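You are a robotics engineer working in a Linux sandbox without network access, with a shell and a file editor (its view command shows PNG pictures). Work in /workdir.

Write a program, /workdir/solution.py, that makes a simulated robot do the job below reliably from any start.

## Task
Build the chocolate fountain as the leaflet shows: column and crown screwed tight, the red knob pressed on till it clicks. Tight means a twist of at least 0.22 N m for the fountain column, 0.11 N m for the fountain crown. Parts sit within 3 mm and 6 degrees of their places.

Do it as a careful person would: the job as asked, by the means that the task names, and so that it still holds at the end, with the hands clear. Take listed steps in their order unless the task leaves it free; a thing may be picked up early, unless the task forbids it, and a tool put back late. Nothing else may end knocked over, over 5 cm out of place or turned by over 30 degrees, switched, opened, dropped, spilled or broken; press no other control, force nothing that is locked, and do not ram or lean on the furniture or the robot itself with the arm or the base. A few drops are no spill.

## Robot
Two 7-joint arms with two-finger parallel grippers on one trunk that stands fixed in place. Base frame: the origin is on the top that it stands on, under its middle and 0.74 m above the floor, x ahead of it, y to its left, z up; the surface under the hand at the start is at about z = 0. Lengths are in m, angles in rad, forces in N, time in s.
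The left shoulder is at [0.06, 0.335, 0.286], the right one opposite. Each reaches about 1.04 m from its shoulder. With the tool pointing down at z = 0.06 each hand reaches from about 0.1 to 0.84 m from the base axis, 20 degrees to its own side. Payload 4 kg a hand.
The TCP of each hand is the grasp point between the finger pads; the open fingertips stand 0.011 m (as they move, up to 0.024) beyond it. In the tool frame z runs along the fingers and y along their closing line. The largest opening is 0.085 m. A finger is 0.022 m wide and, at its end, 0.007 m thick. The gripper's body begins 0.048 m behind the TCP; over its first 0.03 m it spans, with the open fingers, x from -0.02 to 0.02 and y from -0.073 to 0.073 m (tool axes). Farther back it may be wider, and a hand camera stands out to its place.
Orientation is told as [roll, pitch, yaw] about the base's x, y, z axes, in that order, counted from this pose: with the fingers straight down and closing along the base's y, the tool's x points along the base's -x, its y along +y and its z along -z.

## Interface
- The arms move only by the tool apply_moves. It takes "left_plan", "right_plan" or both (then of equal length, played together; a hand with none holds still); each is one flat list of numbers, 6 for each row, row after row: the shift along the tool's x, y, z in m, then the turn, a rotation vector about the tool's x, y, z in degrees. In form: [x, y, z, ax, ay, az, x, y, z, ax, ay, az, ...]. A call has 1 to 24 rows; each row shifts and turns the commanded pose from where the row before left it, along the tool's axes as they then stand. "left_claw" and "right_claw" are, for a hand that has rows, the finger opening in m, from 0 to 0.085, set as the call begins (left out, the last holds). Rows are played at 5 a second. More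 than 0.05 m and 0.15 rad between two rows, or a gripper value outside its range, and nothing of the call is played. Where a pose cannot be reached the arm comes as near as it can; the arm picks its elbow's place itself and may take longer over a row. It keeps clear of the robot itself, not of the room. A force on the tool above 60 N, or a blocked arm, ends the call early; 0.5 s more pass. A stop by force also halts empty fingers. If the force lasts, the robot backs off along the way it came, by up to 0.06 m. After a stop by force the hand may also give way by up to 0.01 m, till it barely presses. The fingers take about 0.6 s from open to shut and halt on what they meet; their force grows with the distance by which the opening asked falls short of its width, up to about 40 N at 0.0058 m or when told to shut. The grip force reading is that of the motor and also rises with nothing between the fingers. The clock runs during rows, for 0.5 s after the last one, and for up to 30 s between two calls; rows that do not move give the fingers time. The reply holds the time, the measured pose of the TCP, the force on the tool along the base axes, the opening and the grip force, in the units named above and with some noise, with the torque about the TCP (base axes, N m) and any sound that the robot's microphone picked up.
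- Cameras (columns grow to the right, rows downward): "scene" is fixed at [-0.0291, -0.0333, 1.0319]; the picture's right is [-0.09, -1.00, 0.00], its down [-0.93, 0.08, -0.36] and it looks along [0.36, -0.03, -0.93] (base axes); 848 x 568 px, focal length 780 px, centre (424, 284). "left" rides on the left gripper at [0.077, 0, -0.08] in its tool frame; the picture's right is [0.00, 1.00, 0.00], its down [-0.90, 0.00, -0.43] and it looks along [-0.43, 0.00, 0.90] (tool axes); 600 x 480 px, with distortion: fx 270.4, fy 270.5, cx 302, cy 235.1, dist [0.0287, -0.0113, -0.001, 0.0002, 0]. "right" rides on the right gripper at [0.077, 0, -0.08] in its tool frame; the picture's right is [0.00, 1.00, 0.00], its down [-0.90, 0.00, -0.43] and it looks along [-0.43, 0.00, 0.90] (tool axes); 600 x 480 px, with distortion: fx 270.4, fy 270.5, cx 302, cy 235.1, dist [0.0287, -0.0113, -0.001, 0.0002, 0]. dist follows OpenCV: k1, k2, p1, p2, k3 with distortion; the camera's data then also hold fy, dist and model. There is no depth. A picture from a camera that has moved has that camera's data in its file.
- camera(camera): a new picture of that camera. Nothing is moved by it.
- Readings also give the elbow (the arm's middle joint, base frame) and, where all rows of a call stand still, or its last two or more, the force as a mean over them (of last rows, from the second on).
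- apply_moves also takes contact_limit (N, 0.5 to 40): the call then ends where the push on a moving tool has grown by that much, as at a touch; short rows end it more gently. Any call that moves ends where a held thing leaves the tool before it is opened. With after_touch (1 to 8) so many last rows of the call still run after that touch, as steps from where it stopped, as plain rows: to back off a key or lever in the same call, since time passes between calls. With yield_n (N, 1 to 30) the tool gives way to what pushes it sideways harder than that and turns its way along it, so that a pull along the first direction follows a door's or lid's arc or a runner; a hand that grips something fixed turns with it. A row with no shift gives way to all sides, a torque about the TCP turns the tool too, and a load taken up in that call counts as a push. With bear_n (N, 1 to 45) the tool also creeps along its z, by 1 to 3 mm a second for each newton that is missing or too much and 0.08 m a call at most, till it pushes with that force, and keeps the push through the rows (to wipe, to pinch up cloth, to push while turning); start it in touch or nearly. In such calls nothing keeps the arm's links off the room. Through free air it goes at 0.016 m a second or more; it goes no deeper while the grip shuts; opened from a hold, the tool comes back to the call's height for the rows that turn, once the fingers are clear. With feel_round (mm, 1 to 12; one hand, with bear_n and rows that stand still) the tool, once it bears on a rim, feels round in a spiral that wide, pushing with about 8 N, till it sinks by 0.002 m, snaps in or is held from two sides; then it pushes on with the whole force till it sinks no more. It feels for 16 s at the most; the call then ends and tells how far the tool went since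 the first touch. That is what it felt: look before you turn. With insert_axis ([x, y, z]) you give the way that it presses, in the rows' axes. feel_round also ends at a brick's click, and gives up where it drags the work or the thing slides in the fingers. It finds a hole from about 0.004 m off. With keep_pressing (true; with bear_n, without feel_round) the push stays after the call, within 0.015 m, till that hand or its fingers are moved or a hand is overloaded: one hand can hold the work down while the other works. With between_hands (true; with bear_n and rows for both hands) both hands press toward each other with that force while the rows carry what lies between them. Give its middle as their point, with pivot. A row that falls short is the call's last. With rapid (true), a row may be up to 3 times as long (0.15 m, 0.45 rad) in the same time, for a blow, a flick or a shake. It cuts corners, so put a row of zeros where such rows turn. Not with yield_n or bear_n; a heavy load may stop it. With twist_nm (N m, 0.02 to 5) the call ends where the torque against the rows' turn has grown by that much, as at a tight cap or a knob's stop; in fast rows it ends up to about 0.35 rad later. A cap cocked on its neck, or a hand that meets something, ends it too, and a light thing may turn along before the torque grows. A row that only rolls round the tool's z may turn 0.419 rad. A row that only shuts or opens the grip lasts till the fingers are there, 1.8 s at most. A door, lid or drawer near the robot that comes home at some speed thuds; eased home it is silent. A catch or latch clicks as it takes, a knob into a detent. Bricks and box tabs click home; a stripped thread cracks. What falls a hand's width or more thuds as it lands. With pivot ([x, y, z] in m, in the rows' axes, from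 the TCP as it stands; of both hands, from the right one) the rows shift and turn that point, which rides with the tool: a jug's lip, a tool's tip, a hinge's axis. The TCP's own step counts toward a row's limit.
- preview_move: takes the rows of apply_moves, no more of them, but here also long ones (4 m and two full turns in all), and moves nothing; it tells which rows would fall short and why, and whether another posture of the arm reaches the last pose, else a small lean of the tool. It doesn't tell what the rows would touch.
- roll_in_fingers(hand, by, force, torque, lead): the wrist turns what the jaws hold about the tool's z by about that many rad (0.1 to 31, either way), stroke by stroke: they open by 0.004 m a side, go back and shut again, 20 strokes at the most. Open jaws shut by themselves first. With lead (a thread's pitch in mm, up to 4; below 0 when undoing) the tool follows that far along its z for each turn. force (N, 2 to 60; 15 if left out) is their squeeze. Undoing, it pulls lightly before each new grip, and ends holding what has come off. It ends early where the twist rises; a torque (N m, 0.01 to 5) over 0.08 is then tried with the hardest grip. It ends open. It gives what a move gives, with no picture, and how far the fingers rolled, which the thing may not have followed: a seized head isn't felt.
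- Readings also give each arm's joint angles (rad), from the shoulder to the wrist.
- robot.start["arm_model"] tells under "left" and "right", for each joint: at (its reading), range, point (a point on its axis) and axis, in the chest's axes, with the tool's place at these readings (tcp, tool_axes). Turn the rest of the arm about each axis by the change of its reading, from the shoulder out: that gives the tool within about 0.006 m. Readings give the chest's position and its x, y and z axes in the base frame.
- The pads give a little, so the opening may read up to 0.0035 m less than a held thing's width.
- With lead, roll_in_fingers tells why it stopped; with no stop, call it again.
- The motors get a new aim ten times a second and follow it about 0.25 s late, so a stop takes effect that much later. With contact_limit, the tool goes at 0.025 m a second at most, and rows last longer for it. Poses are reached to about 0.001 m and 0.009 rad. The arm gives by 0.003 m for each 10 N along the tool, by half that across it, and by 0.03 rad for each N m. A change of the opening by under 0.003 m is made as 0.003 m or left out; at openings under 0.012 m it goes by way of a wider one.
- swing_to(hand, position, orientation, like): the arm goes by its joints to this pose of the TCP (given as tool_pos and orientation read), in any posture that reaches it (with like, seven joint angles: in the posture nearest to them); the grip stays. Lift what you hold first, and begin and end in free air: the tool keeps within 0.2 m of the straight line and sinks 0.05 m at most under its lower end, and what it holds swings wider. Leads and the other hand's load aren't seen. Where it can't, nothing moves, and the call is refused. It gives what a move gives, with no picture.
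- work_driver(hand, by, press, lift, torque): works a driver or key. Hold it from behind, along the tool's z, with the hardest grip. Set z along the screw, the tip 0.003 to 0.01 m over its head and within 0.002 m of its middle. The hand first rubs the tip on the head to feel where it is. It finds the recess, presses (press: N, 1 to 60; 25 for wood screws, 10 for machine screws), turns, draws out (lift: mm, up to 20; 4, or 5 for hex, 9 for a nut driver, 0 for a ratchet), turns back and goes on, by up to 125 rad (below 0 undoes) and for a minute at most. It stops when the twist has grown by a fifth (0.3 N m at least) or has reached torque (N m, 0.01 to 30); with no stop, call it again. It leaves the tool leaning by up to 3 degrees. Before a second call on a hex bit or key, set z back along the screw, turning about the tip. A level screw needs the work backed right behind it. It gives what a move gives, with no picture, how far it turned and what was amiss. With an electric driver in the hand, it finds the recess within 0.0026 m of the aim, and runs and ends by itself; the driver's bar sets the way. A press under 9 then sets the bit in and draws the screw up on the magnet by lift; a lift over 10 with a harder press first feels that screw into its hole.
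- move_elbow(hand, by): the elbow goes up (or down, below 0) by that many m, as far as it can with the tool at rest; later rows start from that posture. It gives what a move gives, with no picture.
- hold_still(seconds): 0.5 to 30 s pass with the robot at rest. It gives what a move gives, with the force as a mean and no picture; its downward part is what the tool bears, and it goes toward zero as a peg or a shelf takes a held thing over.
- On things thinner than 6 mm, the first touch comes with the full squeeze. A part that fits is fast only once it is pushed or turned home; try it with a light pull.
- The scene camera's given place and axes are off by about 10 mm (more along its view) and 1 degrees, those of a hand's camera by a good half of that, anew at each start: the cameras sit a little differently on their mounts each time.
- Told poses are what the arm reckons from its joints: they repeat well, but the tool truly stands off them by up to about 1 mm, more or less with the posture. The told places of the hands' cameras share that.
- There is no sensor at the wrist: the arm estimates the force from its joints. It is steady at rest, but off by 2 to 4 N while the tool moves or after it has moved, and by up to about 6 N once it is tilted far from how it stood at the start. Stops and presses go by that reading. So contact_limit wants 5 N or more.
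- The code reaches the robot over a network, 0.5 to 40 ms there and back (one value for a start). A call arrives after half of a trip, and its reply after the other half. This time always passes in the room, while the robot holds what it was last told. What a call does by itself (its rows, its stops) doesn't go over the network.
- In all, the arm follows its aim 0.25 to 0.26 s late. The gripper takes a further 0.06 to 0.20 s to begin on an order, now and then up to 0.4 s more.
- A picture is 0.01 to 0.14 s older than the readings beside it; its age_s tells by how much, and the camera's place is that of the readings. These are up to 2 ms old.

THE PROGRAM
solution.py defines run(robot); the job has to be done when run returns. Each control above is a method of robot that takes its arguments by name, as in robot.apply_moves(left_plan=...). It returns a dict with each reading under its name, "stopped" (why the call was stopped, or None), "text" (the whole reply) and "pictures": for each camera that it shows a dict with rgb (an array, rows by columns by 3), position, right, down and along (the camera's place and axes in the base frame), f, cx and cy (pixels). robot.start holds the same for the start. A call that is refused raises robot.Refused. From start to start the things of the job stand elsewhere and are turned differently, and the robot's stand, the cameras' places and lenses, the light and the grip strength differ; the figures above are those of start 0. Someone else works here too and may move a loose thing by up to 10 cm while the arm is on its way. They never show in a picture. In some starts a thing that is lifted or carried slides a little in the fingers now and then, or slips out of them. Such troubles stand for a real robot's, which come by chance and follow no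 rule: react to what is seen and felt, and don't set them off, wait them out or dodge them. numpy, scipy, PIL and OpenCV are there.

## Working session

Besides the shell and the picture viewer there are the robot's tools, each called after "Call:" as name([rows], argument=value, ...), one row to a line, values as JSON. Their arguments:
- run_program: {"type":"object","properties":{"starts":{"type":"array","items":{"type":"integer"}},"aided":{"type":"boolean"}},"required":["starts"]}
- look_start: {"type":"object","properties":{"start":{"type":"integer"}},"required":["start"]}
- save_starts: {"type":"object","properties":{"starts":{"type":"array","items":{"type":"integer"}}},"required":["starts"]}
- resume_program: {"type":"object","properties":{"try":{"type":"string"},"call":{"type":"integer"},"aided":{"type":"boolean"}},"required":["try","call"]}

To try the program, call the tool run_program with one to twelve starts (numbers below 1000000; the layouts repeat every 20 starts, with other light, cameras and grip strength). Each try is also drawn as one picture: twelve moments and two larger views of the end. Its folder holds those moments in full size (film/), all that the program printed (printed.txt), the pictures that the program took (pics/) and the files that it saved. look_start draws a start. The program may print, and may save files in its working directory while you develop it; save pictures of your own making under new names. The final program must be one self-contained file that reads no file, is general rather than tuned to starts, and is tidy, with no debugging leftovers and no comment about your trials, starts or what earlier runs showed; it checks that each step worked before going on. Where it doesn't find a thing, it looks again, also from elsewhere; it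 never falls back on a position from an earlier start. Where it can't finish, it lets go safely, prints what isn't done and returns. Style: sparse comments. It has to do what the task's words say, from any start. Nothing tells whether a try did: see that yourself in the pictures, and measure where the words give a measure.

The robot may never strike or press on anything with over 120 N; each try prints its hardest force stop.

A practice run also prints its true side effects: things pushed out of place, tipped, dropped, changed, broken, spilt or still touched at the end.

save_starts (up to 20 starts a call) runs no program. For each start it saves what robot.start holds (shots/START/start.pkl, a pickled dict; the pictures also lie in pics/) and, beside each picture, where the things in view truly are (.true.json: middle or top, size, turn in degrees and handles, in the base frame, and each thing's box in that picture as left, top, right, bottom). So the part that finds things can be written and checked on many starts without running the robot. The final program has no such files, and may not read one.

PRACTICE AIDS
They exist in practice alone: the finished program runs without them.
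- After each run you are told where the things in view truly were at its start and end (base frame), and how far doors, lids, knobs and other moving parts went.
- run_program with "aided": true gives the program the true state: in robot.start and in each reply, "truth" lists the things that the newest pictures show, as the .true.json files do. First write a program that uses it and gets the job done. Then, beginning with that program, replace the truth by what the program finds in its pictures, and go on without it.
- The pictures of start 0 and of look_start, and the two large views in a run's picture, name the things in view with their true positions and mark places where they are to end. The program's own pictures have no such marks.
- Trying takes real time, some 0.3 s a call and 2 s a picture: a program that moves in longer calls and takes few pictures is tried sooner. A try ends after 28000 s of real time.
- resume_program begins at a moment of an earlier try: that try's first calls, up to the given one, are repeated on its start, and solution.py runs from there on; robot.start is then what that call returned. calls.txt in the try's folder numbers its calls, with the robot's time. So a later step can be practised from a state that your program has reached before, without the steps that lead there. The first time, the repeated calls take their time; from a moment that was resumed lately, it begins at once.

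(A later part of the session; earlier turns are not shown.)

```bash
cd /workdir && ls runs | tail -5 && ls runs/017* && cut -c1-260 runs/017*/printed.txt | sed -n 1,200p
```

```text
013_start0
014_start0
015_start0
016_start0
017_start0
calls.txt
film
film.png
log.pkl
pics
printed.txt
solution.py
  #1 5s l swing<swing<park p[0.3545 0.2538 0.3904] o[ 0.  -4.5 90.3] F[1.9, -0.9, -1.9] w0.0852 q[-0.   0.  -0.4  1.6  0.1  1.6  1.2] dq 0.08 
  #2 9s l swing<swing<park p[0.2494 0.3088 0.4498] o[   0.     0.1 -180. ] F[0.8, 0.5, -1.1] w0.0852 q[ 0.1 -0.3 -0.   1.6 -0.   1.8 -0.1] dq 0.01 
  #3 12s r swing<swing<travel p[ 0.3861 -0.2533  0.2626] o[-11.1   3.4  -4.3] F[-0.3, 0.0, -0.4] w0.0852 q[-0.1  0.3 -0.6  1.8  0.3  1.3  2.5] dq 0.00 
  #4 14s r swing<swing<travel p[ 0.312  -0.2439  0.3005] o[  0.   -0.2 -14.8] F[-1.4, -0.8, -1.2] w0.0852 q[ 0.3 -0.1 -0.   2.   0.   1.3  2.6] dq 0.02 
     det v[0] circle_base<survey base: 0.65 [ 0.4132 -0.1015 -0.0081] ax[-0. -0.] err [ 1.1 -3.5 -8.6] tilt 0
  #7 20s r swing<swing<travel p[ 0.3267 -0.0463  0.2403] o[ -0.1   0.  -59.7] F[-0.4, -1.0, 0.0] w0.0852 q[ 0.8  0.3 -0.1  1.8  0.   1.1  1.3] dq 0.07 
     det v[1] circle_base<survey base: 0.63 [ 0.4099 -0.1013 -0.009 ] ax[-0. -0.] err [-2.1 -3.4 -9.5] tilt 0
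  #10 25s r swing<swing<travel p[ 0.343  -0.0248  0.3404] o[   0.1    0.3 -119.8] F[-0.3, 0.2, 0.9] w0.0852 q[ 0.8  0.2  0.   1.5 -0.   1.4  0.2] dq 0.02 
     det v[2] circle_base<survey base: 0.68 [ 0.4105 -0.0993 -0.009 ] ax[-0.  0.] err [-1.6 -1.3 -9.5] tilt 0
  #13 29s r swing<swing<travel p[ 0.3478 -0.2488  0.3006] o[ -0.3   0.  179.9] F[-0.5, 0.5, 0.2] w0.0852 q[ 0.3 -0.   0.1  1.9 -0.   1.3 -0.3] dq 0.08 
     det v[3] circle_base<survey base: 0.63 [ 0.4142 -0.0981 -0.0087] ax[-0. -0.] err [ 2.2 -0.1 -9.2] tilt 0
  #16 38s r swing<swing<travel p[ 0.3289 -0.0574  0.2602] o[-0.2  0.2 90.2] F[0.1, -0.7, 0.1] w0.0852 q[ 0.8  0.2 -0.   1.8  0.   1.2 -2.4] dq 0.02 
     det v[4] circle_base<survey base: 0.66 [ 0.4142 -0.1012 -0.0088] ax[-0.  0.] err [ 2.2 -3.2 -9.3] tilt 0
     mount 5 [ 2.9  4.3 -6.9] [ 0.04 -0.03 -0.6 ] misfit 0.20
  #19 44s r swing<swing<park p[ 0.3862 -0.3096  0.3611] o[  0.    0.3 135. ] F[-0.2, 0.0, 1.0] w0.0852 q[ 0.2  0.   0.2  1.7  0.   1.5 -0.8] dq 0.20 
  #20 50s r swing<swing<park p[ 0.2508 -0.4786  0.4498] o[   0.1    0.2 -179.9] F[-0.1, 0.0, 0.2] w0.0852 q[-0.6 -0.2  0.   1.5  0.   1.8  0.7] dq 0.04 
  #21 52s l swing<swing<travel p[0.3205 0.2245 0.3062] o[ 23.7 -39.3 115.7] F[2.3, -0.4, 2.6] w0.0852 q[ 0.4  0.5 -0.1  1.5  0.1  1.9  0.5] dq 0.03 
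  #22 59s l swing<swing<travel p[0.3112 0.149  0.3001] o[ 0.  -0.2  0.1] F[0.3, -1.3, -2.3] w0.0852 q[ 0.5  0.  -0.2  1.9  0.   1.3  2.5] dq 0.15 
     det v[5] circle_base<survey base: 0.46 [ 0.4225 -0.1062 -0.0066] ax[ 0.    -0.001] err [10.5 -8.2 -7.1] tilt 0
  #25 65s l swing<swing<travel p[ 0.3277 -0.0531  0.2398] o[ 0.1  0.  59.8] F[1.5, 2.2, 0.0] w0.0852 q[ 0.9  0.4 -0.1  1.5  0.   1.2  1.1] dq 0.06 
     det v[6] circle_base<survey base: 0.59 [ 0.4257 -0.0922 -0.0084] ax[0. 0.] err [13.7  5.8 -8.9] tilt 0
  #28 71s l swing<swing<travel p[ 0.3429 -0.0748  0.3399] o[ -0.2   0.1 120. ] F[1.4, 0.5, -1.8] w0.0852 q[ 0.9  0.4 -0.   1.2  0.   1.5  0.1] dq 0.02 
     det v[7] circle_base<survey base: 0.50 [ 0.4129 -0.084  -0.0054] ax[-0.001 -0.   ] err [ 0.9 14.  -5.9] tilt 0
  #31 75s l swing<swing<travel p[0.347  0.1491 0.3006] o[  0.3   0.1 179.9] F[0.5, -0.7, -1.3] w0.0852 q[ 0.6  0.1  0.   1.8 -0.   1.3 -0.6] dq 0.01 
     det v[8] circle_base<survey base: 0.54 [ 0.399  -0.0921 -0.0079] ax[-0. -0.] err [-13.    5.9  -8.4] tilt 0
  #34 83s l swing<swing<travel p[ 0.3286 -0.0426  0.2598] o[ -0.1   0.3 -90.1] F[0.8, 0.7, 0.2] w0.0852 q[ 0.9  0.4 -0.   1.5  0.   1.2 -2.5] dq 0.01 
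     det v[9] circle_base<survey base: 0.46 [ 0.4038 -0.1116 -0.0083] ax[-0. -0.] err [ -8.2 -13.6  -8.8] tilt 0
     mount 5 [  8.5  -9.1 -11.8] [-0.16 -0.02 -0.26] misfit 0.28
     det vall survey<run base: 0.54 [ 0.4123 -0.0991 -0.0003] ax[-0.001 -0.003] err [ 0.3 -1.2 -0.8] tilt 0
     det vall survey<run basin: 0.57 [0.4038 0.2174 0.0027] ax[-0.    -0.001] err [-0.2 -0.6 -1.3] tilt 0
     det vall survey<run column: 0.56 [0.4389 0.0658 0.0039] ax[0.002 0.001] err [ 0.1 -0.1 -0.6] tilt 0
     det vall survey<run auger: 0.52 [0.3291 0.069  0.0064] ax[-0.     0.004] err [ 0.1 -0.6 -0.6] tilt 0
     det vall survey<run large tier: 0.58 [ 0.4325 -0.3934  0.003 ] ax[0.    0.007] err [ 0.5 -2.3 -1. ] tilt 0
     det vall survey<run middle tier: 0.72 [ 0.3033 -0.2664  0.0031] ax[0. 0.] err [ 0.3 -1.4 -0.9] tilt 0
     det vall survey<run small tier: 0.64 [ 0.2869 -0.412   0.0034] ax[-0.  0.] err [-0.1 -2.  -0.6] tilt 0
     det vall survey<run crown: 0.50 [0.2623 0.2616 0.0023] ax[ 0. -0.] err [-0.7 -0.4 -2.2] tilt 0
     det vall survey<run knob: 0.70 [0.2588 0.1616 0.0021] ax[-0. -0.] err [-0.2 -0.4 -2.4] tilt 0
     mount 24 [ 2.9  4.5 -6.8] [ 0.07 -0.02 -0.62] misfit 0.20
     mount 29 [  7.6  -9.3 -12. ] [-0.25  0.1  -0.2 ] misfit 0.28
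== put_on basin cpu 31
  #37 110s l swing<swing<travel p[0.4406 0.115  0.2434] o[-10.6   1.7 -67.6] F[-0.3, -0.2, -0.9] w0.0852 q[ 0.4  0.5  0.   1.5 -0.1  1.3 -2.3] dq 0.03 
  #38 112s l swing<swing<travel p[0.4784 0.2908 0.235 ] o[-21.4  -0.2 -44.9] F[1.0, -1.7, 0.8] w0.0852 q[-0.1  0.5  0.   1.5 -0.3  1.5 -2.2] dq 0.04 
  #39 114s l grip<pick<put_on p[0.4783 0.2907 0.2351] o[-21.4  -0.2 -45. ] F[0.9, -1.8, 0.8] w0.0256 q[-0.1  0.5  0.   1.5 -0.3  1.5 -2.2] 
  #40 116s l go<pick<put_on p[0.4774 0.291  0.0766] o[-21.5  -0.2 -45. ] F[0.9, -1.1, -1.1] w0.0256 q[-0.1  0.7  0.   1.7 -0.3  1.1 -2.1] 
     fit v[10] locate<pick basin: 0.80 [0.4039 0.2168 0.0046] ax[0.003 0.002] err [-0.1 -1.2  0.6] tilt 0
  #43 118s l go<settle<pick p[0.4776 0.2918 0.0781] o[-21.4  -0.2 -44.9] F[0.4, -1.5, -1.6] w0.0256 q[-0.1  0.7  0.   1.7 -0.3  1.1 -2.1] 
  #44 118s l go<settle<pick p[0.4786 0.2913 0.0784] o[-21.4  -0.2 -44.9] F[0.2, -1.3, -1.0] w0.0256 q[-0.1  0.7  0.   1.6 -0.3  1.1 -2.1] 
  #45 120s l go<pick<put_on p[0.4683 0.2819 0.0446] o[-21.4  -0.2 -45. ] F[1.3, 0.1, 1.8] w0.0256 q[-0.1  0.8  0.   1.7 -0.3  1.  -2.1] 
     fit v[11] locate<pick basin: 0.80 [0.4039 0.2169 0.0048] ax[0.003 0.002] err [-0.1 -1.1  0.8] tilt 0
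  #48 123s l grip<pick<put_on p[0.4683 0.2811 0.0449] o[-21.3  -0.1 -44.9] F[0.4, -1.0, 1.6] w0.0068 q[-0.1  0.8  0.   1.7 -0.3  1.  -2.1] 
  #49 124s l go<pick<put_on p[0.4683 0.2821 0.0804] o[-21.2  -0.2 -45. ] F[1.9, 0.2, -4.5] w0.0068 q[-0.1  0.7  0.   1.7 -0.3  1.  -2.1] 
     fit v[12] in_hand<pick basin: 0.84 [0.4039 0.218  0.0396] ax[0.004 0.005] err [-0.  -0.9  0.6] tilt 0
  #52 127s l go<rise<pick p[0.469  0.2813 0.2522] o[-21.2  -0.2 -45. ] F[-0.3, 0.0, -3.0] w0.0068 q[-0.   0.5  0.   1.5 -0.3  1.5 -2.2] 
  #53 132s l swing<swing<travel p[0.3419 0.2724 0.3229] o[ -17.2    1.3 -150. ] F[2.3, 0.5, -3.6] w0.0068 q[ 0.4  0.1 -0.   1.7  0.2  1.5 -1. ] dq 0.11 
  #54 135s l swing<swing<travel p[ 0.3293 -0.0425  0.2507] o[-20.3  -0.3 104.9] F[0.6, 2.1, -6.2] w0.0068 q[ 1.2  0.4 -0.   1.7  0.4  1.1 -0. ] dq 0.02 
     fit v[13] in_hand<put_on basin: 0.62 [ 0.4174 -0.0196  0.209 ] ax[0.003 0.006] err [ 0.4  0.5 -0. ] tilt 0
     fit v[13] locate<put_on base: 0.55 [ 0.4128 -0.0983 -0.0009] ax[ 0.    -0.003] err [ 0.8 -0.4 -1.4] tilt 0
  #57 138s l go<settle<line_up p[ 0.3249 -0.1211  0.2512] o[-20.9   0.  104.9] F[1.5, 2.7, -2.9] w0.0068 q[ 1.2  0.5 -0.   1.4  0.4  1.2 -0.1] 
  #58 139s l go<settle<line_up p[ 0.3249 -0.1213  0.2526] o[-20.9   0.1 104.9] F[1.5, 3.0, -3.5] w0.0068 q[ 1.2  0.5 -0.   1.4  0.4  1.2 -0.1] 
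  #59 139s l go<settle<line_up p[ 0.3251 -0.1198  0.2517] o[-20.9   0.1 104.9] F[1.1, 2.4, -3.5] w0.0068 q[ 1.2  0.5 -0.   1.4  0.4  1.2 -0.1] 
  #60 140s l go<settle<line_up p[ 0.3252 -0.1212  0.2525] o[-20.9   0.1 104.9] F[1.2, 2.3, -3.5] w0.0068 q[ 1.2  0.5 -0.   1.4  0.4  1.2 -0.1] 
  #61 141s l go<lower<put_on p[ 0.3245 -0.1201  0.1326] o[-20.9   0.1 104.9] F[0.4, 2.9, -3.2] w0.0068 q[ 1.2  0.7 -0.   1.6  0.5  0.9 -0.2] 
     fit v[14] in_hand<put_on basin: 0.65 [ 0.4123 -0.0978  0.0915] ax[0.006 0.004] err [ 0.4  0.3 -0.5] tilt 0
  #64 143s l go<settle<line_up p[ 0.3253 -0.1211  0.1333] o[-20.9   0.1 104.9] F[0.9, 2.9, -4.1] w0.0068 q[ 1.2  0.7 -0.   1.6  0.5  0.9 -0.2] 
  #65 144s l go<settle<line_up p[ 0.3254 -0.1196  0.1333] o[-20.9   0.1 104.9] F[1.1, 2.4, -4.6] w0.0068 q[ 1.2  0.7 -0.   1.6  0.5  0.9 -0.2] 
  #66 145s l go<settle<line_up p[ 0.3241 -0.1208  0.1327] o[-20.9   0.1 104.9] F[2.0, 2.5, -4.6] w0.0068 q[ 1.2  0.7 -0.   1.6  0.5  0.9 -0.2] 
  #67 146s l go<settle<line_up p[ 0.3251 -0.1206  0.1329] o[-20.9   0.1 104.9] F[1.8, 2.5, -5.2] w0.0068 q[ 1.2  0.7 -0.   1.6  0.5  0.9 -0.2] 
  #68 148s l lower<insert<put_on p[ 0.3256 -0.1208  0.112 ] o[-20.9   0.1 104.9] F[-1.8, 1.5, -4.4] w0.0068 q[ 1.2  0.7 -0.   1.6  0.5  0.9 -0.3] >> ['stopped in row 8 (left hand): the force on the tool changed by as much as was asked; the commanded pose now l
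  #69 149s l lower<insert<put_on p[ 0.325  -0.1204  0.0959] o[-20.8  -0.1 104.9] F[-0.2, 3.7, -3.1] w0.0068 q[ 1.2  0.7  0.   1.6  0.5  0.8 -0.3] >> ['stopped in row 5 (left hand): the force on the tool changed by as much as was asked; the commanded pose now l
  #70 151s l release<put_on<run p[ 0.3249 -0.1205  0.0969] o[-20.8  -0.1 104.9] F[0.1, 3.5, -1.8] w0.0264 q[ 1.2  0.7  0.   1.6  0.5  0.9 -0.3] 
  #71 152s l go<release<put_on p[ 0.3119 -0.1237  0.1302] o[-20.8   0.  104.9] F[0.7, 2.2, -3.9] w0.0264 q[ 1.3  0.7 -0.   1.6  0.5  0.9 -0.3] 
     fit v[15] release<put_on basin: 0.73 [ 0.4128 -0.0981  0.0547] ax[-0.  0.] err [-0.2  1.  -0.3] tilt 0
== put_on column cpu 33
  #74 155s l go<rise<swing p[ 0.3118 -0.1238  0.2349] o[-20.7   0.  104.9] F[1.1, 1.7, -2.5] w0.0264 q[ 1.2  0.5 -0.1  1.4  0.4  1.2 -0.1] 
  #75 159s l swing<swing<travel p[0.4389 0.0652 0.2349] o[   0.     0.  -149.9] F[0.6, 0.6, -0.4] w0.0264 q[ 0.6  0.4  0.   1.6 -0.   1.2 -1.1] dq 0.03 
  #76 161s l grip<pick<put_on p[0.4388 0.0651 0.2348] o[   0.     0.  -149.9] F[0.7, 0.4, -0.5] w0.0605 q[ 0.6  0.4  0.   1.6 -0.   1.2 -1.1] 
  #77 162s l go<pick<put_on p[0.439  0.0663 0.1922] o[   0.     0.  -149.9] F[1.5, 1.8, -1.2] w0.0605 q[ 0.6  0.5  0.   1.6 -0.   1.  -1.1] 
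     fit v[16] locate<pick column: 0.65 [0.4383 0.066  0.0042] ax[0.002 0.   ] err [-0.6  0.  -0.3] tilt 0
  #80 165s l go<pick<put_on p[0.4384 0.0657 0.1489] o[   0.     0.  -149.9] F[2.1, -0.3, -1.6] w0.0605 q[ 0.6  0.5  0.   1.7 -0.   0.9 -1.1] 
     fit v[17] locate<pick column: 0.64 [0.4378 0.0659 0.004 ] ax[0.005 0.002] err [-0.8  0.  -0.5] tilt 0
  #83 168s l grip<pick<put_on p[0.4385 0.0657 0.1493] o[   0.1    0.  -149.9] F[2.0, -0.1, -1.5] w0.0335 q[ 0.6  0.5  0.   1.7 -0.   0.9 -1.1] 
  #84 169s l go<pick<put_on p[0.4388 0.0655 0.1847] o[   0.1    0.  -149.9] F[1.0, 1.6, -2.8] w0.0335 q[ 0.6  0.5  0.   1.6 -0.   1.  -1.1] 
     fit v[18] in_hand<pick column: 0.61 [0.4382 0.0658 0.0386] ax[ 0.002 -0.003] err [-0.6 -0.4 -0.9] tilt 0
  #87 172s l go<rise<pick p[0.4381 0.0657 0.3565] o[   0.     0.  -149.9] F[-1.9, 0.4, -3.3] w0.0335 q[ 0.6  0.4  0.   1.3 -0.   1.5 -1.1] 
  #88 174s l swing<swing<travel p[ 0.3374 -0.0785  0.356 ] o[  0.5   0.  165.1] F[0.9, 2.2, -2.5] w0.0335 q[ 1.   0.4 -0.   1.1  0.   1.6 -0.7] dq 0.03 
     fit v[19] in_hand<put_on column: 0.61 [ 0.3372 -0.0794  0.2102] ax[0.003 0.007] err [-0.6  0.  -0.3] tilt 0
     fit v[19] locate<put_on stack2: 0.76 [ 0.4121 -0.0984 -0.0007] ax[ 0.    -0.002] err [ 0.1 -0.5 -1.2] tilt 0
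  #91 177s l go<settle<line_up p[ 0.4134 -0.0971  0.3556] o[  0.   -0.1 165.2] F[0.6, 0.8, -2.9] w0.0331 q[ 0.9  0.6 -0.   0.8  0.   1.7 -0.6] 
  #92 178s l go<settle<line_up p[ 0.4115 -0.0994  0.3554] o[  0.    0.  165.2] F[1.2, 1.4, -3.1] w0.0331 q[ 0.9  0.6 -0.   0.8  0.   1.7 -0.6] 
  #93 178s l go<settle<line_up p[ 0.4117 -0.0982  0.3551] o[  0.    0.  165.2] F[0.3, 0.7, -2.8] w0.0331 q[ 0.9  0.6 -0.   0.8  0.   1.7 -0.6] 
  #94 180s l go<lower<put_on p[ 0.4118 -0.0996  0.2372] o[  0.    0.  165.2] F[1.2, 0.0, -1.6] w0.0331 q[ 0.9  0.6 -0.   1.2  0.   1.3 -0.6] 
     fit v[20] in_hand<put_on column: 0.64 [ 0.4124 -0.0998  0.0882] ax[-0.005  0.004] err [-1.   0.5 -1.3] tilt 0
  #97 182s l go<settle<line_up p[ 0.4118 -0.0983  0.2378] o[  0.    0.  165.2] F[1.6, 0.4, -2.4] w0.0331 q[ 0.9  0.6 -0.   1.2  0.   1.3 -0.6] 
  #98 182s l go<settle<line_up p[ 0.4107 -0.0985  0.2373] o[  0.    0.  165.2] F[2.0, -0.6, -2.3] w0.0331 q[ 0.9  0.6 -0.   1.2  0.   1.3 -0.6] 
  #99 183s l go<settle<line_up p[ 0.4121 -0.0974  0.2371] o[  0.    0.  165.2] F[1.6, -0.8, -2.0] w0.0331 q[ 0.9  0.6 -0.   1.2  0.   1.3 -0.6] 
  #100 184s l go<settle<line_up p[ 0.4109 -0.0984  0.2375] o[  0.    0.  165.2] F[1.5, 0.2, -1.9] w0.0331 q[ 0.9  0.6 -0.   1.2  0.   1.3 -0.6] 
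  #101 186s l lower<insert<put_on p[ 0.4108 -0.0983  0.2124] o[  0.   -0.1 165.2] F[1.0, 1.2, 2.1] w0.0331 q[ 0.9  0.7 -0.   1.2  0.   1.3 -0.6] >> ['stopped in row 8 (left hand): the force on the tool changed by as much as was asked; the commanded pose now li
  #102 187s l release<put_on<run p[ 0.4108 -0.0984  0.2134] o[  0.    0.  165.2] F[1.7, 1.2, 1.4] w0.0601 q[ 0.9  0.7 -0.   1.2  0.   1.3 -0.6] 
  #103 188s l go<release<put_on p[ 0.4103 -0.0978  0.2555] o[  0.    0.  165.2] F[2.2, 1.2, -1.7] w0.0601 q[ 0.9  0.6 -0.   1.2  0.   1.4 -0.6] 
     fit v[21] release<put_on column: 0.65 [ 0.411  -0.0983  0.064 ] ax[ 0.001 -0.001] err [-1.  -0.3 -0.5] tilt 0
== screw column cpu 35
  #106 195s l swing<swing<travel p[ 0.4112 -0.0987  0.2736] o[  -0.1   -0.1 -104.9] F[1.2, 1.1, -1.0] w0.0601 q[ 0.9  0.6  0.   1.1 -0.   1.4 -2.2] dq 0.03 
  #107 196s l go<come_over<screw p[ 0.4124 -0.0988  0.2524] o[  -0.2    0.  -104.9] F[2.1, 2.8, 1.2] w0.0601 q[ 0.9  0.6  0.   1.1 -0.   1.4 -2.2] 
     fit v[22] locate<come_over stack3: 0.66 [ 0.4118 -0.0987  0.0002] ax[-0.003 -0.002] err [-0.3 -0.8 -0.3] tilt 0
     fit v[22] come_over<screw column: 0.63 [ 0.4111 -0.099   0.064 ] ax[ 0.002 -0.001] err [-0.8 -1.  -0.5] tilt 0
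  #110 198s l go<settle<screw p[ 0.4114 -0.0987  0.2525] o[  -0.1    0.  -104.9] F[2.3, 2.7, 0.6] w0.0601 q[ 0.9  0.6  0.   1.2 -0.   1.4 -2.2] 
  #111 200s l go<screw<run p[ 0.4112 -0.0993  0.2094] o[  -0.2    0.  -104.9] F[0.5, -0.2, 2.2] w0.0601 q[ 0.9  0.7  0.   1.2 -0.   1.2 -2.2] 
  #112 211s l screw<run<run p[ 0.4121 -0.0981  0.2076] o[ 0.   0.  14.3] F[0.7, 2.5, -2.4] w0.0508 q[ 0.5  0.8 -0.8  1.2  0.5  1.3  1.6] >> ['fingers rolled: 4.206', 'strokes: 2']
  #113 214s l screw<run<run p[ 0.4119 -0.0992  0.2077] o[   0.2    0.  -126.3] F[-0.2, 1.8, -0.8] w0.0601 q[ 1.4  0.9  1.3  1.3 -0.9  1.5 -1.2] 
  #114 216s l go<settle<screw p[ 0.4118 -0.0991  0.2072] o[  -0.2    0.3 -105.1] F[1.4, 1.1, -0.9] w0.0601 q[ 1.4  0.9  1.3  1.3 -0.9  1.6 -1.6] 
  #115 226s l screw<run<run p[ 0.4113 -0.0985  0.2049] o[ 0.   0.1 14.4] F[2.0, 0.0, -0.8] w0.0512 q[ 0.7  0.7 -0.4  1.2  0.2  1.3  1.8] >> ['fingers rolled: 4.206', 'strokes: 2']
  #116 230s l screw<run<run p[ 0.411  -0.0979  0.2053] o[  -0.2   -0.2 -115.6] F[0.1, 1.2, -0.5] w0.0601 q[ 1.4  0.8  1.   1.3 -0.7  1.4 -1.5] 
  #117 232s l go<settle<screw p[ 0.4121 -0.099   0.2052] o[   0.1    0.3 -105.2] F[0.9, 1.3, 0.1] w0.0601 q[ 1.4  0.8  1.   1.3 -0.7  1.4 -1.7] 
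  #118 232s l go<settle<screw p[ 0.4108 -0.0993  0.2049] o[   0.1    0.3 -105.3] F[1.3, 1.3, 0.0] w0.0601 q[ 1.4  0.8  1.   1.3 -0.7  1.4 -1.7] 
  #119 233s l go<settle<screw p[ 0.412  -0.0994  0.2051] o[   0.1    0.3 -105.3] F[0.7, 1.6, -1.1] w0.0601 q[ 1.4  0.8  1.   1.3 -0.7  1.4 -1.7] 
  #120 234s l go<settle<screw p[ 0.4107 -0.0997  0.2048] o[   0.1    0.3 -105.3] F[0.6, 1.2, -0.6] w0.0601 q[ 1.4  0.8  1.   1.3 -0.7  1.4 -1.7] 
  #121 244s l screw<run<run p[ 0.4129 -0.0982  0.2033] o[ 0.  -0.2 14.2] F[1.9, 0.2, -1.0] w0.0512 q[ 0.6  0.7 -0.5  1.2  0.3  1.3  1.8] >> ['fingers rolled: 4.206', 'strokes: 2']
  #122 248s l screw<run<run p[ 0.413  -0.0981  0.2034] o[   0.1    0.1 -118.5] F[2.1, 3.0, 0.3] w0.0601 q[ 1.3  0.8  0.8  1.3 -0.6  1.3 -1.6] 
  #123 249s l go<settle<screw p[ 0.4102 -0.0994  0.2037] o[  -0.3   -0.1 -105. ] F[1.4, 1.0, 0.2] w0.0601 q[ 1.3  0.8  0.9  1.3 -0.6  1.4 -1.8] 
  #124 250s l go<settle<screw p[ 0.4113 -0.0993  0.2035] o[  -0.3   -0.1 -105.1] F[1.0, 1.4, -0.6] w0.0601 q[ 1.3  0.8  0.9  1.3 -0.6  1.4 -1.8] 
  #125 262s l screw<run<run p[ 0.4108 -0.0994  0.2034] o[  -0.1   -0.1 -112.4] F[1.4, 0.9, 0.1] w0.0508 q[ 1.3  0.8  0.8  1.3 -0.6  1.3 -1.7] >> ['fingers rolled: 0.035', 'strokes: 2', 'stopped: the twist at the wrist rose to the torque asked for']
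  #126 264s l grip<screw<run p[ 0.4109 -0.0994  0.2033] o[  -0.1   -0.1 -112.4] F[1.4, 1.0, 0.1] w0.0601 q[ 1.3  0.8  0.8  1.3 -0.6  1.3 -1.7] 
  #127 265s l go<screw<run p[ 0.4113 -0.0992  0.2534] o[  -0.1    0.  -112.4] F[1.9, 1.3, -1.8] w0.0601 q[ 1.3  0.7  0.9  1.2 -0.5  1.5 -1.7] 
== put_on auger cpu 36
  #128 268s l swing<swing<travel p[0.3345 0.0903 0.2525] o[  -0.2  -20.3 -104.7] F[1.2, -2.4, -0.4] w0.0601 q[ 0.4  0.1  0.   2.  -0.4  1.  -1.5] dq 0.01 
  #129 270s l grip<pick<put_on p[0.3345 0.0902 0.2524] o[  -0.2  -20.3 -104.7] F[1.2, -2.5, -0.4] w0.0400 q[ 0.4  0.1  0.   2.  -0.4  1.  -1.5] 
  #130 270s l go<pick<put_on p[0.335  0.0919 0.2282] o[   0.   -20.2 -104.8] F[-0.4, 0.5, -0.6] w0.0400 q[ 0.4  0.2  0.   2.  -0.4  0.9 -1.5] 
     fit v[23] locate<pick auger: 0.67 [0.3254 0.0616 0.0051] ax[0.014 0.028] err [-2.4 -5.8 -1.9] tilt 0
  #133 272s l go<settle<pick p[0.3337 0.0888 0.2276] o[   0.1  -20.1 -104.8] F[1.6, 1.0, -1.0] w0.0400 q[ 0.4  0.2  0.   2.  -0.4  0.9 -1.5] 
  #134 275s l go<pick<put_on p[0.3289 0.0712 0.1789] o[   0.1  -20.2 -104.9] F[1.5, 1.3, 1.1] w0.0400 q[ 0.5  0.3 -0.   2.1 -0.5  0.8 -1.4] 
     fit v[24] locate<pick auger: 0.65 [0.3254 0.0612 0.0056] ax[0.012 0.023] err [-2.5 -6.7 -1.5] tilt 0
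  #137 277s l go<settle<pick p[0.328  0.069  0.1795] o[   0.1  -20.1 -104.9] F[1.8, 2.5, 0.8] w0.0400 q[ 0.5  0.3 -0.   2.1 -0.5  0.8 -1.4] 
  #138 278s l go<settle<pick p[0.329  0.0697 0.1793] o[   0.1  -20.1 -104.9] F[1.7, 1.6, 0.1] w0.0400 q[ 0.5  0.3 -0.   2.1 -0.5  0.8 -1.4] 
  #139 279s l grip<pick<put_on p[0.329  0.0698 0.1794] o[   0.1  -20.2 -104.9] F[1.7, 1.5, 0.5] w0.0120 q[ 0.5  0.3 -0.   2.1 -0.5  0.8 -1.4] 
  #140 281s l go<pick<put_on p[0.3294 0.0696 0.2144] o[   0.2  -20.1 -104.9] F[1.9, 1.7, -2.4] w0.0120 q[ 0.5  0.2 -0.   2.  -0.4  0.9 -1.5] 
     fit v[25] in_hand<pick auger: 0.66 [0.3264 0.0632 0.0404] ax[0.01  0.015] err [-2.8 -5.4 -1.6] tilt 0
  #143 284s l go<rise<pick p[0.3291 0.0698 0.4017] o[   0.1  -20.2 -104.9] F[1.2, 1.3, -1.4] w0.0120 q[ 0.5  0.1 -0.   1.6 -0.3  1.4 -1.8] 
  #144 286s l swing<swing<travel p[ 0.4099 -0.1139  0.4009] o[  0.6 -19.  -89.9] F[0.5, 1.6, -1.3] w0.0120 q[ 0.8  0.4  0.   1.1 -0.2  1.4 -2.3] dq 0.02 
     fit v[26] in_hand<put_on auger: 0.62 [ 0.4105 -0.1174  0.2282] ax[-0.001 -0.002] err [-0.6 -5.6 -0.8] tilt 1
     fit v[26] locate<put_on stack3: 0.72 [ 0.4113 -0.0991 -0.0001] ax[-0.001  0.001] err [-0.7 -1.1 -0.6] tilt 0
     fit v[26] seat<put_on column: 0.62 [ 0.4109 -0.0991  0.0579] ax[0.002 0.   ] err [-1.  -1.1 -0.6] tilt 0
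  #147 288s l go<settle<line_up p[ 0.4105 -0.0952  0.3998] o[  0.6 -19.1 -89.9] F[2.1, 1.0, -2.2] w0.0120 q[ 0.8  0.4  0.   1.1 -0.2  1.4 -2.3] 
  #148 289s l go<lower<put_on p[ 0.4105 -0.0956  0.3875] o[  0.6 -19.1 -90. ] F[0.7, 1.5, -0.7] w0.0120 q[ 0.8  0.4  0.   1.2 -0.2  1.4 -2.3] 
     fit v[27] in_hand<put_on auger: 0.62 [ 0.4111 -0.0991  0.2143] ax[-0.003 -0.002] err [-1.1 -5.2 -1.7] tilt 1
     fit v[27] seat<put_on column: 0.59 [ 0.4107 -0.0989  0.0578] ax[-0.001  0.   ] err [-1.4 -0.9 -0.7] tilt 0
  #151 291s l go<settle<line_up p[ 0.4094 -0.0956  0.3876] o[  0.6 -19.  -90. ] F[1.5, 1.8, -1.2] w0.0120 q[ 0.8  0.4  0.   1.2 -0.2  1.4 -2.3] 
  #152 292s l go<settle<line_up p[ 0.4104 -0.0956  0.3876] o[  0.6 -19.  -89.9] F[1.1, 2.0, -1.1] w0.0120 q[ 0.8  0.4  0.   1.2 -0.2  1.4 -2.3] 
  #153 293s l lower<insert<put_on p[ 0.41   -0.0957  0.3801] o[  0.5 -19.  -89.9] F[1.3, 1.5, 0.0] w0.0120 q[ 0.8  0.4  0.   1.2 -0.2  1.3 -2.3] >> ['stopped in row 5 (left hand): the force on the tool changed by as much as was asked; the commanded pose now li
  #154 294s l lower<insert<put_on p[ 0.4098 -0.0956  0.3802] o[  0.5 -19.  -89.9] F[1.3, 1.6, 0.0] w0.0120 q[ 0.8  0.4  0.   1.2 -0.2  1.3 -2.3] >> ['stopped in row 3 (left hand): the force on the tool changed by as much as was asked; the commanded pose now li
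  #155 295s l lower<insert<put_on p[ 0.4102 -0.0958  0.3801] o[  0.5 -19.  -89.9] F[1.2, 1.4, -0.1] w0.0120 q[ 0.8  0.4  0.   1.2 -0.2  1.3 -2.3] >> ['stopped in row 3 (left hand): the force on the tool changed by as much as was asked; the commanded pose now l
  #156 314s l insert<put_on<run p[ 0.4058 -0.0971  0.2996] o[  2.3 -20.7 -90.5] F[0.1, 2.3, -3.1] w0.0120 q[ 0.8  0.4  0.   1.5 -0.3  1.  -2.2] >> ['the left tool went since the first touch: [-0.0042, -0.0016, -0.0802]']
  #157 317s l lower<insert<put_on p[ 0.4075 -0.0962  0.265 ] o[  2.1 -20.7 -90.6] F[4.3, 0.9, -4.3] w0.0120 q[ 0.7  0.4 -0.   1.5 -0.3  0.9 -2.2] >> ['stopped in row 11 (left hand): the force on the tool changed by as much as was asked; the commanded pose now 
While trying to put on the auger: the auger did not go down to its seat.
  #158 318s l go<rise<back_off p[ 0.4065 -0.0972  0.4016] o[  2.1 -20.6 -90.7] F[1.1, 0.1, -4.3] w0.0120 q[ 0.8  0.4  0.   1.2 -0.3  1.3 -2.3] 
== put_on auger cpu 38
  #159 319s l swing<swing<travel p[ 0.4091 -0.1149  0.4007] o[  0.3 -19.2 -90. ] F[0.7, 3.2, -3.9] w0.0120 q[ 0.8  0.4  0.   1.1 -0.2  1.4 -2.3] dq 0.02 
     fit v[28] in_hand<put_on auger: 0.64 [ 0.4092 -0.1186  0.2278] ax[0.    0.002] err [-0.8 -5.5 -1.2] tilt 1
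     fit v[28] locate<put_on stack3: 0.71 [ 0.4114 -0.099  -0.0001] ax[-0.001  0.001] err [-0.7 -1.  -0.6] tilt 0
     fit v[28] seat<put_on column: 0.64 [ 0.4109 -0.099   0.0578] ax[0.001 0.001] err [-1.  -1.  -0.7] tilt 0
  #162 321s l go<settle<line_up p[ 0.4113 -0.094   0.3992] o[  0.3 -19.2 -90. ] F[0.3, -0.4, -1.8] w0.0120 q[ 0.8  0.4  0.   1.1 -0.3  1.4 -2.3] 
  #163 322s l go<settle<line_up p[ 0.4111 -0.0954  0.4003] o[  0.3 -19.2 -90. ] F[0.1, 0.0, -1.9] w0.0120 q[ 0.8  0.4  0.   1.1 -0.3  1.4 -2.3] 
  #164 323s l go<settle<line_up p[ 0.4112 -0.0942  0.3999] o[  0.3 -19.2 -90. ] F[0.0, -0.2, -1.2] w0.0120 q[ 0.8  0.4  0.   1.1 -0.3  1.4 -2.3] 
  #165 323s l go<settle<line_up p[ 0.411  -0.0955  0.4008] o[  0.3 -19.2 -90. ] F[0.3, 0.3, -1.6] w0.0120 q[ 0.8  0.4  0.   1.1 -0.3  1.4 -2.3] 
  #166 324s l go<lower<put_on p[ 0.4113 -0.0942  0.3882] o[  0.3 -19.2 -90. ] F[0.3, 1.2, -0.9] w0.0120 q[ 0.8  0.4  0.   1.2 -0.3  1.4 -2.3] 
     fit v[29] in_hand<put_on auger: 0.60 [ 0.4113 -0.0984  0.2147] ax[-0.     0.001] err [-0.7 -5.3 -1.3] tilt 1
     fit v[29] seat<put_on column: 0.59 [ 0.4107 -0.0989  0.058 ] ax[-0.  0.] err [-1.3 -0.9 -0.5] tilt 0
  #169 326s l go<settle<line_up p[ 0.4096 -0.0957  0.3875] o[  0.3 -19.2 -90. ] F[-0.1, 1.2, -0.9] w0.0120 q[ 0.8  0.4  0.   1.2 -0.3  1.4 -2.3] 
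  #170 327s l go<settle<line_up p[ 0.4109 -0.0947  0.3874] o[  0.3 -19.2 -90. ] F[-0.8, 1.1, -1.5] w0.0120 q[ 0.8  0.4  0.   1.2 -0.3  1.4 -2.3] 
  #171 328s l lower<insert<put_on p[ 0.4108 -0.0947  0.3797] o[  0.2 -19.2 -90. ] F[-0.4, 0.9, -0.1] w0.0120 q[ 0.8  0.4  0.   1.2 -0.3  1.3 -2.3] >> ['stopped in row 5 (left hand): the force on the tool changed by as much as was asked; the commanded pose now 
  #172 329s l lower<insert<put_on p[ 0.4106 -0.0946  0.3797] o[  0.3 -19.2 -90. ] F[-0.7, 0.8, -0.3] w0.0120 q[ 0.8  0.4  0.   1.2 -0.3  1.3 -2.3] >> ['stopped in row 3 (left hand): the force on the tool changed by as much as was asked; the commanded pose now 
  #173 331s l lower<insert<put_on p[ 0.4105 -0.0945  0.3797] o[  0.2 -19.1 -90. ] F[-0.5, 0.8, -0.4] w0.0120 q[ 0.8  0.4  0.   1.2 -0.3  1.3 -2.3] >> ['stopped in row 3 (left hand): the force on the tool changed by as much as was asked; the commanded pose now 
  #174 348s l insert<put_on<run p[ 0.411  -0.0954  0.3791] o[  0.5 -19.2 -90.6] F[-1.1, 0.8, 7.8] w0.0116 q[ 0.8  0.4  0.   1.2 -0.3  1.3 -2.3] >> ['the left tool went since the first touch: [0.0003, -0.0008, -0.0005]']
  #175 349s l lower<insert<put_on p[ 0.4118 -0.0945  0.379 ] o[  0.6 -19.7 -90.1] F[-0.4, 0.6, -0.1] w0.0116 q[ 0.8  0.4  0.   1.2 -0.3  1.3 -2.3] >> ['stopped in row 3 (left hand): the force on the tool changed by as much as was asked; the commanded pose now 
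While trying to put on the auger: the auger did not go down to its seat.
  #176 350s l go<rise<back_off p[ 0.4112 -0.0946  0.3995] o[  0.6 -19.1 -90.1] F[-0.7, 1.4, -2.0] w0.0116 q[ 0.8  0.4  0.   1.1 -0.3  1.4 -2.3] 
== put_on auger cpu 38
  #177 350s l swing<swing<travel p[ 0.4101 -0.1153  0.4001] o[  0.6 -19.1 -90.1] F[0.7, 2.3, -2.4] w0.0116 q[ 0.8  0.4  0.   1.1 -0.2  1.4 -2.3] dq 0.03 
     fit v[30] in_hand<put_on auger: 0.64 [ 0.4091 -0.1161  0.2277] ax[ 0.007 -0.016] err [-1.3 -5.5 -1.4] tilt 2
     fit v[30] locate<put_on stack3: 0.72 [ 0.4111 -0.099  -0.0002] ax[-0.002  0.001] err [-0.9 -1.  -0.7] tilt 0
     fit v[30] seat<put_on column: 0.64 [ 0.4106 -0.0989  0.0578] ax[0.001 0.001] err [-1.3 -0.9 -0.7] tilt 0
  #180 353s l go<settle<line_up p[ 0.4101 -0.094   0.3985] o[  0.8 -19.9 -90.3] F[-0.1, 0.6, -0.7] w0.0116 q[ 0.8  0.4  0.   1.2 -0.3  1.4 -2.3] 
  #181 353s l go<settle<line_up p[ 0.41   -0.0952  0.4004] o[  0.9 -19.9 -90.3] F[0.6, 1.6, -1.2] w0.0116 q[ 0.8  0.4  0.   1.1 -0.3  1.4 -2.3] 
  #182 354s l go<settle<line_up p[ 0.41   -0.0951  0.3987] o[  0.9 -19.9 -90.3] F[1.0, 2.1, -1.3] w0.0116 q[ 0.8  0.4  0.   1.1 -0.3  1.4 -2.3] 
  #183 355s l go<lower<put_on p[ 0.4098 -0.0949  0.3878] o[  0.9 -19.9 -90.2] F[-0.8, 2.7, 0.0] w0.0116 q[ 0.8  0.4  0.   1.2 -0.3  1.3 -2.3] 
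     fit v[31] in_hand<put_on auger: 0.62 [ 0.4113 -0.0989  0.216 ] ax[-0.007 -0.   ] err [-1.3 -5.  -1. ] tilt 1
     fit v[31] seat<put_on column: 0.61 [ 0.4105 -0.0992  0.0578] ax[-0.  0.] err [-1.5 -1.2 -0.7] tilt 0
  #186 357s l go<settle<line_up p[ 0.4091 -0.095   0.3878] o[  0.9 -19.9 -90.3] F[0.0, 2.5, -0.7] w0.0116 q[ 0.8  0.4  0.   1.2 -0.3  1.3 -2.3] 
  #187 358s l lower<insert<put_on p[ 0.4088 -0.0954  0.379 ] o[  0.8 -19.8 -90.2] F[-1.9, 2.7, 0.3] w0.0116 q[ 0.8  0.4  0.   1.2 -0.3  1.3 -2.3] >> ['stopped in row 5 (left hand): the force on the tool changed by as much as was asked; the commanded pose now l
  #188 359s l lower<insert<put_on p[ 0.4086 -0.0953  0.3789] o[  0.8 -19.8 -90.2] F[-1.4, 2.0, -0.1] w0.0116 q[ 0.8  0.4  0.   1.2 -0.3  1.3 -2.3] >> ['stopped in row 3 (left hand): the force on the tool changed by as much as was asked; the commanded pose now 
  #189 360s l lower<insert<put_on p[ 0.4086 -0.0953  0.3789] o[  0.8 -19.8 -90.2] F[-1.1, 1.3, -0.3] w0.0116 q[ 0.8  0.4  0.   1.2 -0.3  1.3 -2.3] >> ['stopped in row 3 (left hand): the force on the tool changed by as much as was asked; the commanded pose now 
  #190 378s l insert<put_on<run p[ 0.4078 -0.095   0.3784] o[  1.6 -21.  -89.3] F[0.6, 0.0, 6.5] w0.0116 q[ 0.8  0.4  0.   1.3 -0.3  1.3 -2.3] >> ['the left tool went since the first touch: [-0.0007, 0.0003, -0.0005]']
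  #191 379s l lower<insert<put_on p[ 0.4077 -0.0937  0.3788] o[  1.1 -20.4 -90. ] F[0.3, 0.4, -0.3] w0.0116 q[ 0.8  0.4  0.   1.2 -0.3  1.3 -2.3] >> ['stopped in row 3 (left hand): the force on the tool changed by as much as was asked; the commanded pose now l
While trying to put on the auger: the auger did not go down to its seat.
  #192 380s l go<rise<back_off p[ 0.4066 -0.0933  0.3987] o[  0.6 -19.8 -89.8] F[-0.4, 0.5, -2.0] w0.0116 q[ 0.8  0.4  0.   1.2 -0.3  1.4 -2.3] 
== put_on auger cpu 39
  #193 381s l swing<swing<travel p[ 0.4088 -0.1121  0.3984] o[  0.7 -19.9 -89.8] F[0.2, 1.0, -1.8] w0.0116 q[ 0.8  0.4  0.   1.1 -0.3  1.4 -2.3] dq 0.03 
     fit v[32] in_hand<put_on auger: 0.58 [ 0.4102 -0.1133  0.2273] ax[-0.006 -0.016] err [-0.3 -4.8 -0.8] tilt 2
     fit v[32] locate<put_on stack3: 0.72 [ 0.4113 -0.0993 -0.0002] ax[-0.002  0.001] err [-0.8 -1.2 -0.7] tilt 0
     fit v[32] seat<put_on column: 0.65 [ 0.4109 -0.0992  0.0578] ax[0.    0.001] err [-1.1 -1.1 -0.7] tilt 0
  #196 383s l go<settle<line_up p[ 0.4098 -0.0951  0.3977] o[ -0.1 -20.8 -89.6] F[0.8, 0.3, -1.7] w0.0116 q[ 0.7  0.4  0.   1.2 -0.3  1.4 -2.3] 
```

```bash
cd /workdir && cat vt.py tp.py
```

```text
import pickle,functools,time,sys
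exec(''.join(open(f'/workdir/src/{f}.py').read() for f in ('a_head','b_shape','c_vision')))
np.set_printoptions(precision=4,suppress=True,linewidth=200)
CAL={'left':np.r_[8.1e-3,-9.55e-3,-12.45e-3,np.radians([-0.32,0.02,-0.05])],'right':np.r_[3.05e-3,5.25e-3,-6.03e-3,np.radians([0.25,-0.12,-0.61])]}
@functools.lru_cache(3)
def LOG(run): return pickle.load(open(f'runs/{run}_start0/log.pkl','rb'))
def V(run,i,cal=True):
    L=LOG(run)
    if isinstance(i,str): i=[k for k,x in enumerate(L) if x[1]==i][-1]
    c,t,P,r,tr=L[i]; return View(P,r[c+'_grip_width'],CAL[c]*cal)
def overlay(v,shape,pose,size=420,text=None,others=(),draw=True):
    pts=carried(pose,np.vstack([circle(r,z,16) for r,z in np.vstack(shape.sections)]))
    u=v.project(pts); lo,hi=u.min(0),u.max(0); m=(lo+hi)/2; half=min(max(hi-lo)/2*1.15+4,300); s=size/(2*half)
    M=np.array([[s,0,size/2-s*m[0]],[0,s,size/2-s*m[1]]])
    im=cv2.warpAffine((255*(v.image[...,::-1]/255.)**0.75).astype('u1'),M,(size,size),flags=cv2.INTER_CUBIC)
    if draw:
        p,_=v.lines(shape,pose,others)
        if len(p):
            for q in v.project(carried(pose,p)): cv2.circle(im,tuple(np.rint(M@[*q,1]).astype(int)),1,(0,255,0),-1)
    if text: cv2.putText(im,text,(4,14),0,0.45,(0,255,255),1)
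    return im
def grid(ims,cols,out='v/a.png'):
    ims=list(ims)
    while len(ims)%cols: ims.append(np.zeros_like(ims[0]))
    cv2.imwrite(out,np.vstack([np.hstack(ims[i:i+cols]) for i in range(0,len(ims),cols)]))
TRUTH=pickle.load(open('truth.pkl','rb'))
LONG={'base':'fountain base','basin':'fountain basin','column':'fountain column','auger':'fountain auger','large tier':'large fountain tier','middle tier':'middle fountain tier','small tier':'small fountain tier','crown':'fountain crown','knob':'auger knob'}
B=np.array([0.412,-0.0985,0])
import pickle,time,sys,types
exec(open('clean.py').read())
np.set_printoptions(precision=3,suppress=True,linewidth=200)
TRUTH=pickle.load(open('truth.pkl','rb'))
LONG={'base':'fountain base','basin':'fountain basin','column':'fountain column','auger':'fountain auger','large tier':'large fountain tier','middle tier':'middle fountain tier','small tier':'small fountain tier','crown':'fountain crown','knob':'auger knob'}
def setup(s):
    job=Job(types.SimpleNamespace(start=pickle.load(open(f'shots/{s}/start.pkl','rb')))); cell=job.cell
    for n,l in LONG.items():
        if l in TRUTH[s]: xy=TRUTH[s][l]['centre'][:2]
        else:
            ref='fountain basin' if 'tier' not in n else 'middle fountain tier'
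            xy=np.array(TRUTH[s][ref]['centre'][:2])+TRUTH[0][l]['centre'][:2]-np.array(TRUTH[0][ref]['centre'][:2])
        cell.places[n]=np.r_[xy,floor(n)],UP
    edges=np.max([foot + SHAPES[name].radius for name, (foot, _) in cell.places.items()], 0)
    cell.far, cell.left = max(cell.far, edges[0]), max(cell.left, edges[1] + 0.16)
    cell.fixtures.append((cell.places['auger'][0], 0.02, 0.036))
    for a in cell.arms: a.readings[a.side+'_joint angles']=cell.rests[a]
    return job
def er(cell,arm,plan,n,spare):
    dense=np.vstack([np.linspace(a,b,6) for a,b in zip(plan.points,plan.points[1:])])
    q=arm.chain.postures(dense,plan.R,np.sign(plan.posture[5]))
    return 'e%.2f r%.0f%s'%(arm.chain.ease(q),1000*cell.room(*arm.chain.body(q,PARTS[n].opening),cell.obstacles(arm,spare)).min(),'F'*int(q[0,5]<0))
if __name__=='__main__':
  for s in range(20):
    job=setup(s); cell=job.cell; out=[]; t=time.time()
    for n in PARTS:
        try:
            arm,lean,take=job.choose_grasp(n); grip,hand,_=grasp(n,lean); job.arm=arm
            put=cell.plan(arm,job.place_ways(n,-grip@hand,UP@hand,hand),PARTS[n].opening,'base')
            yaw=lambda R:np.degrees(Rot.from_matrix(R@DOWN).as_euler('xyz')[2])
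            out.append(f'{n[:3]} {arm.side[0]}{lean:.0f} {yaw(take.R):.0f}>{yaw(put.R):.0f} {er(cell,arm,take,n,n)}')
        except Trouble as e: out.append(n+' NONE')
        del cell.places[n]; cell.built[n]=PARTS[n].rest
    print(s,' | '.join(out),'%.1f'%(time.time()-t))
  print(cell.rests.values())
```

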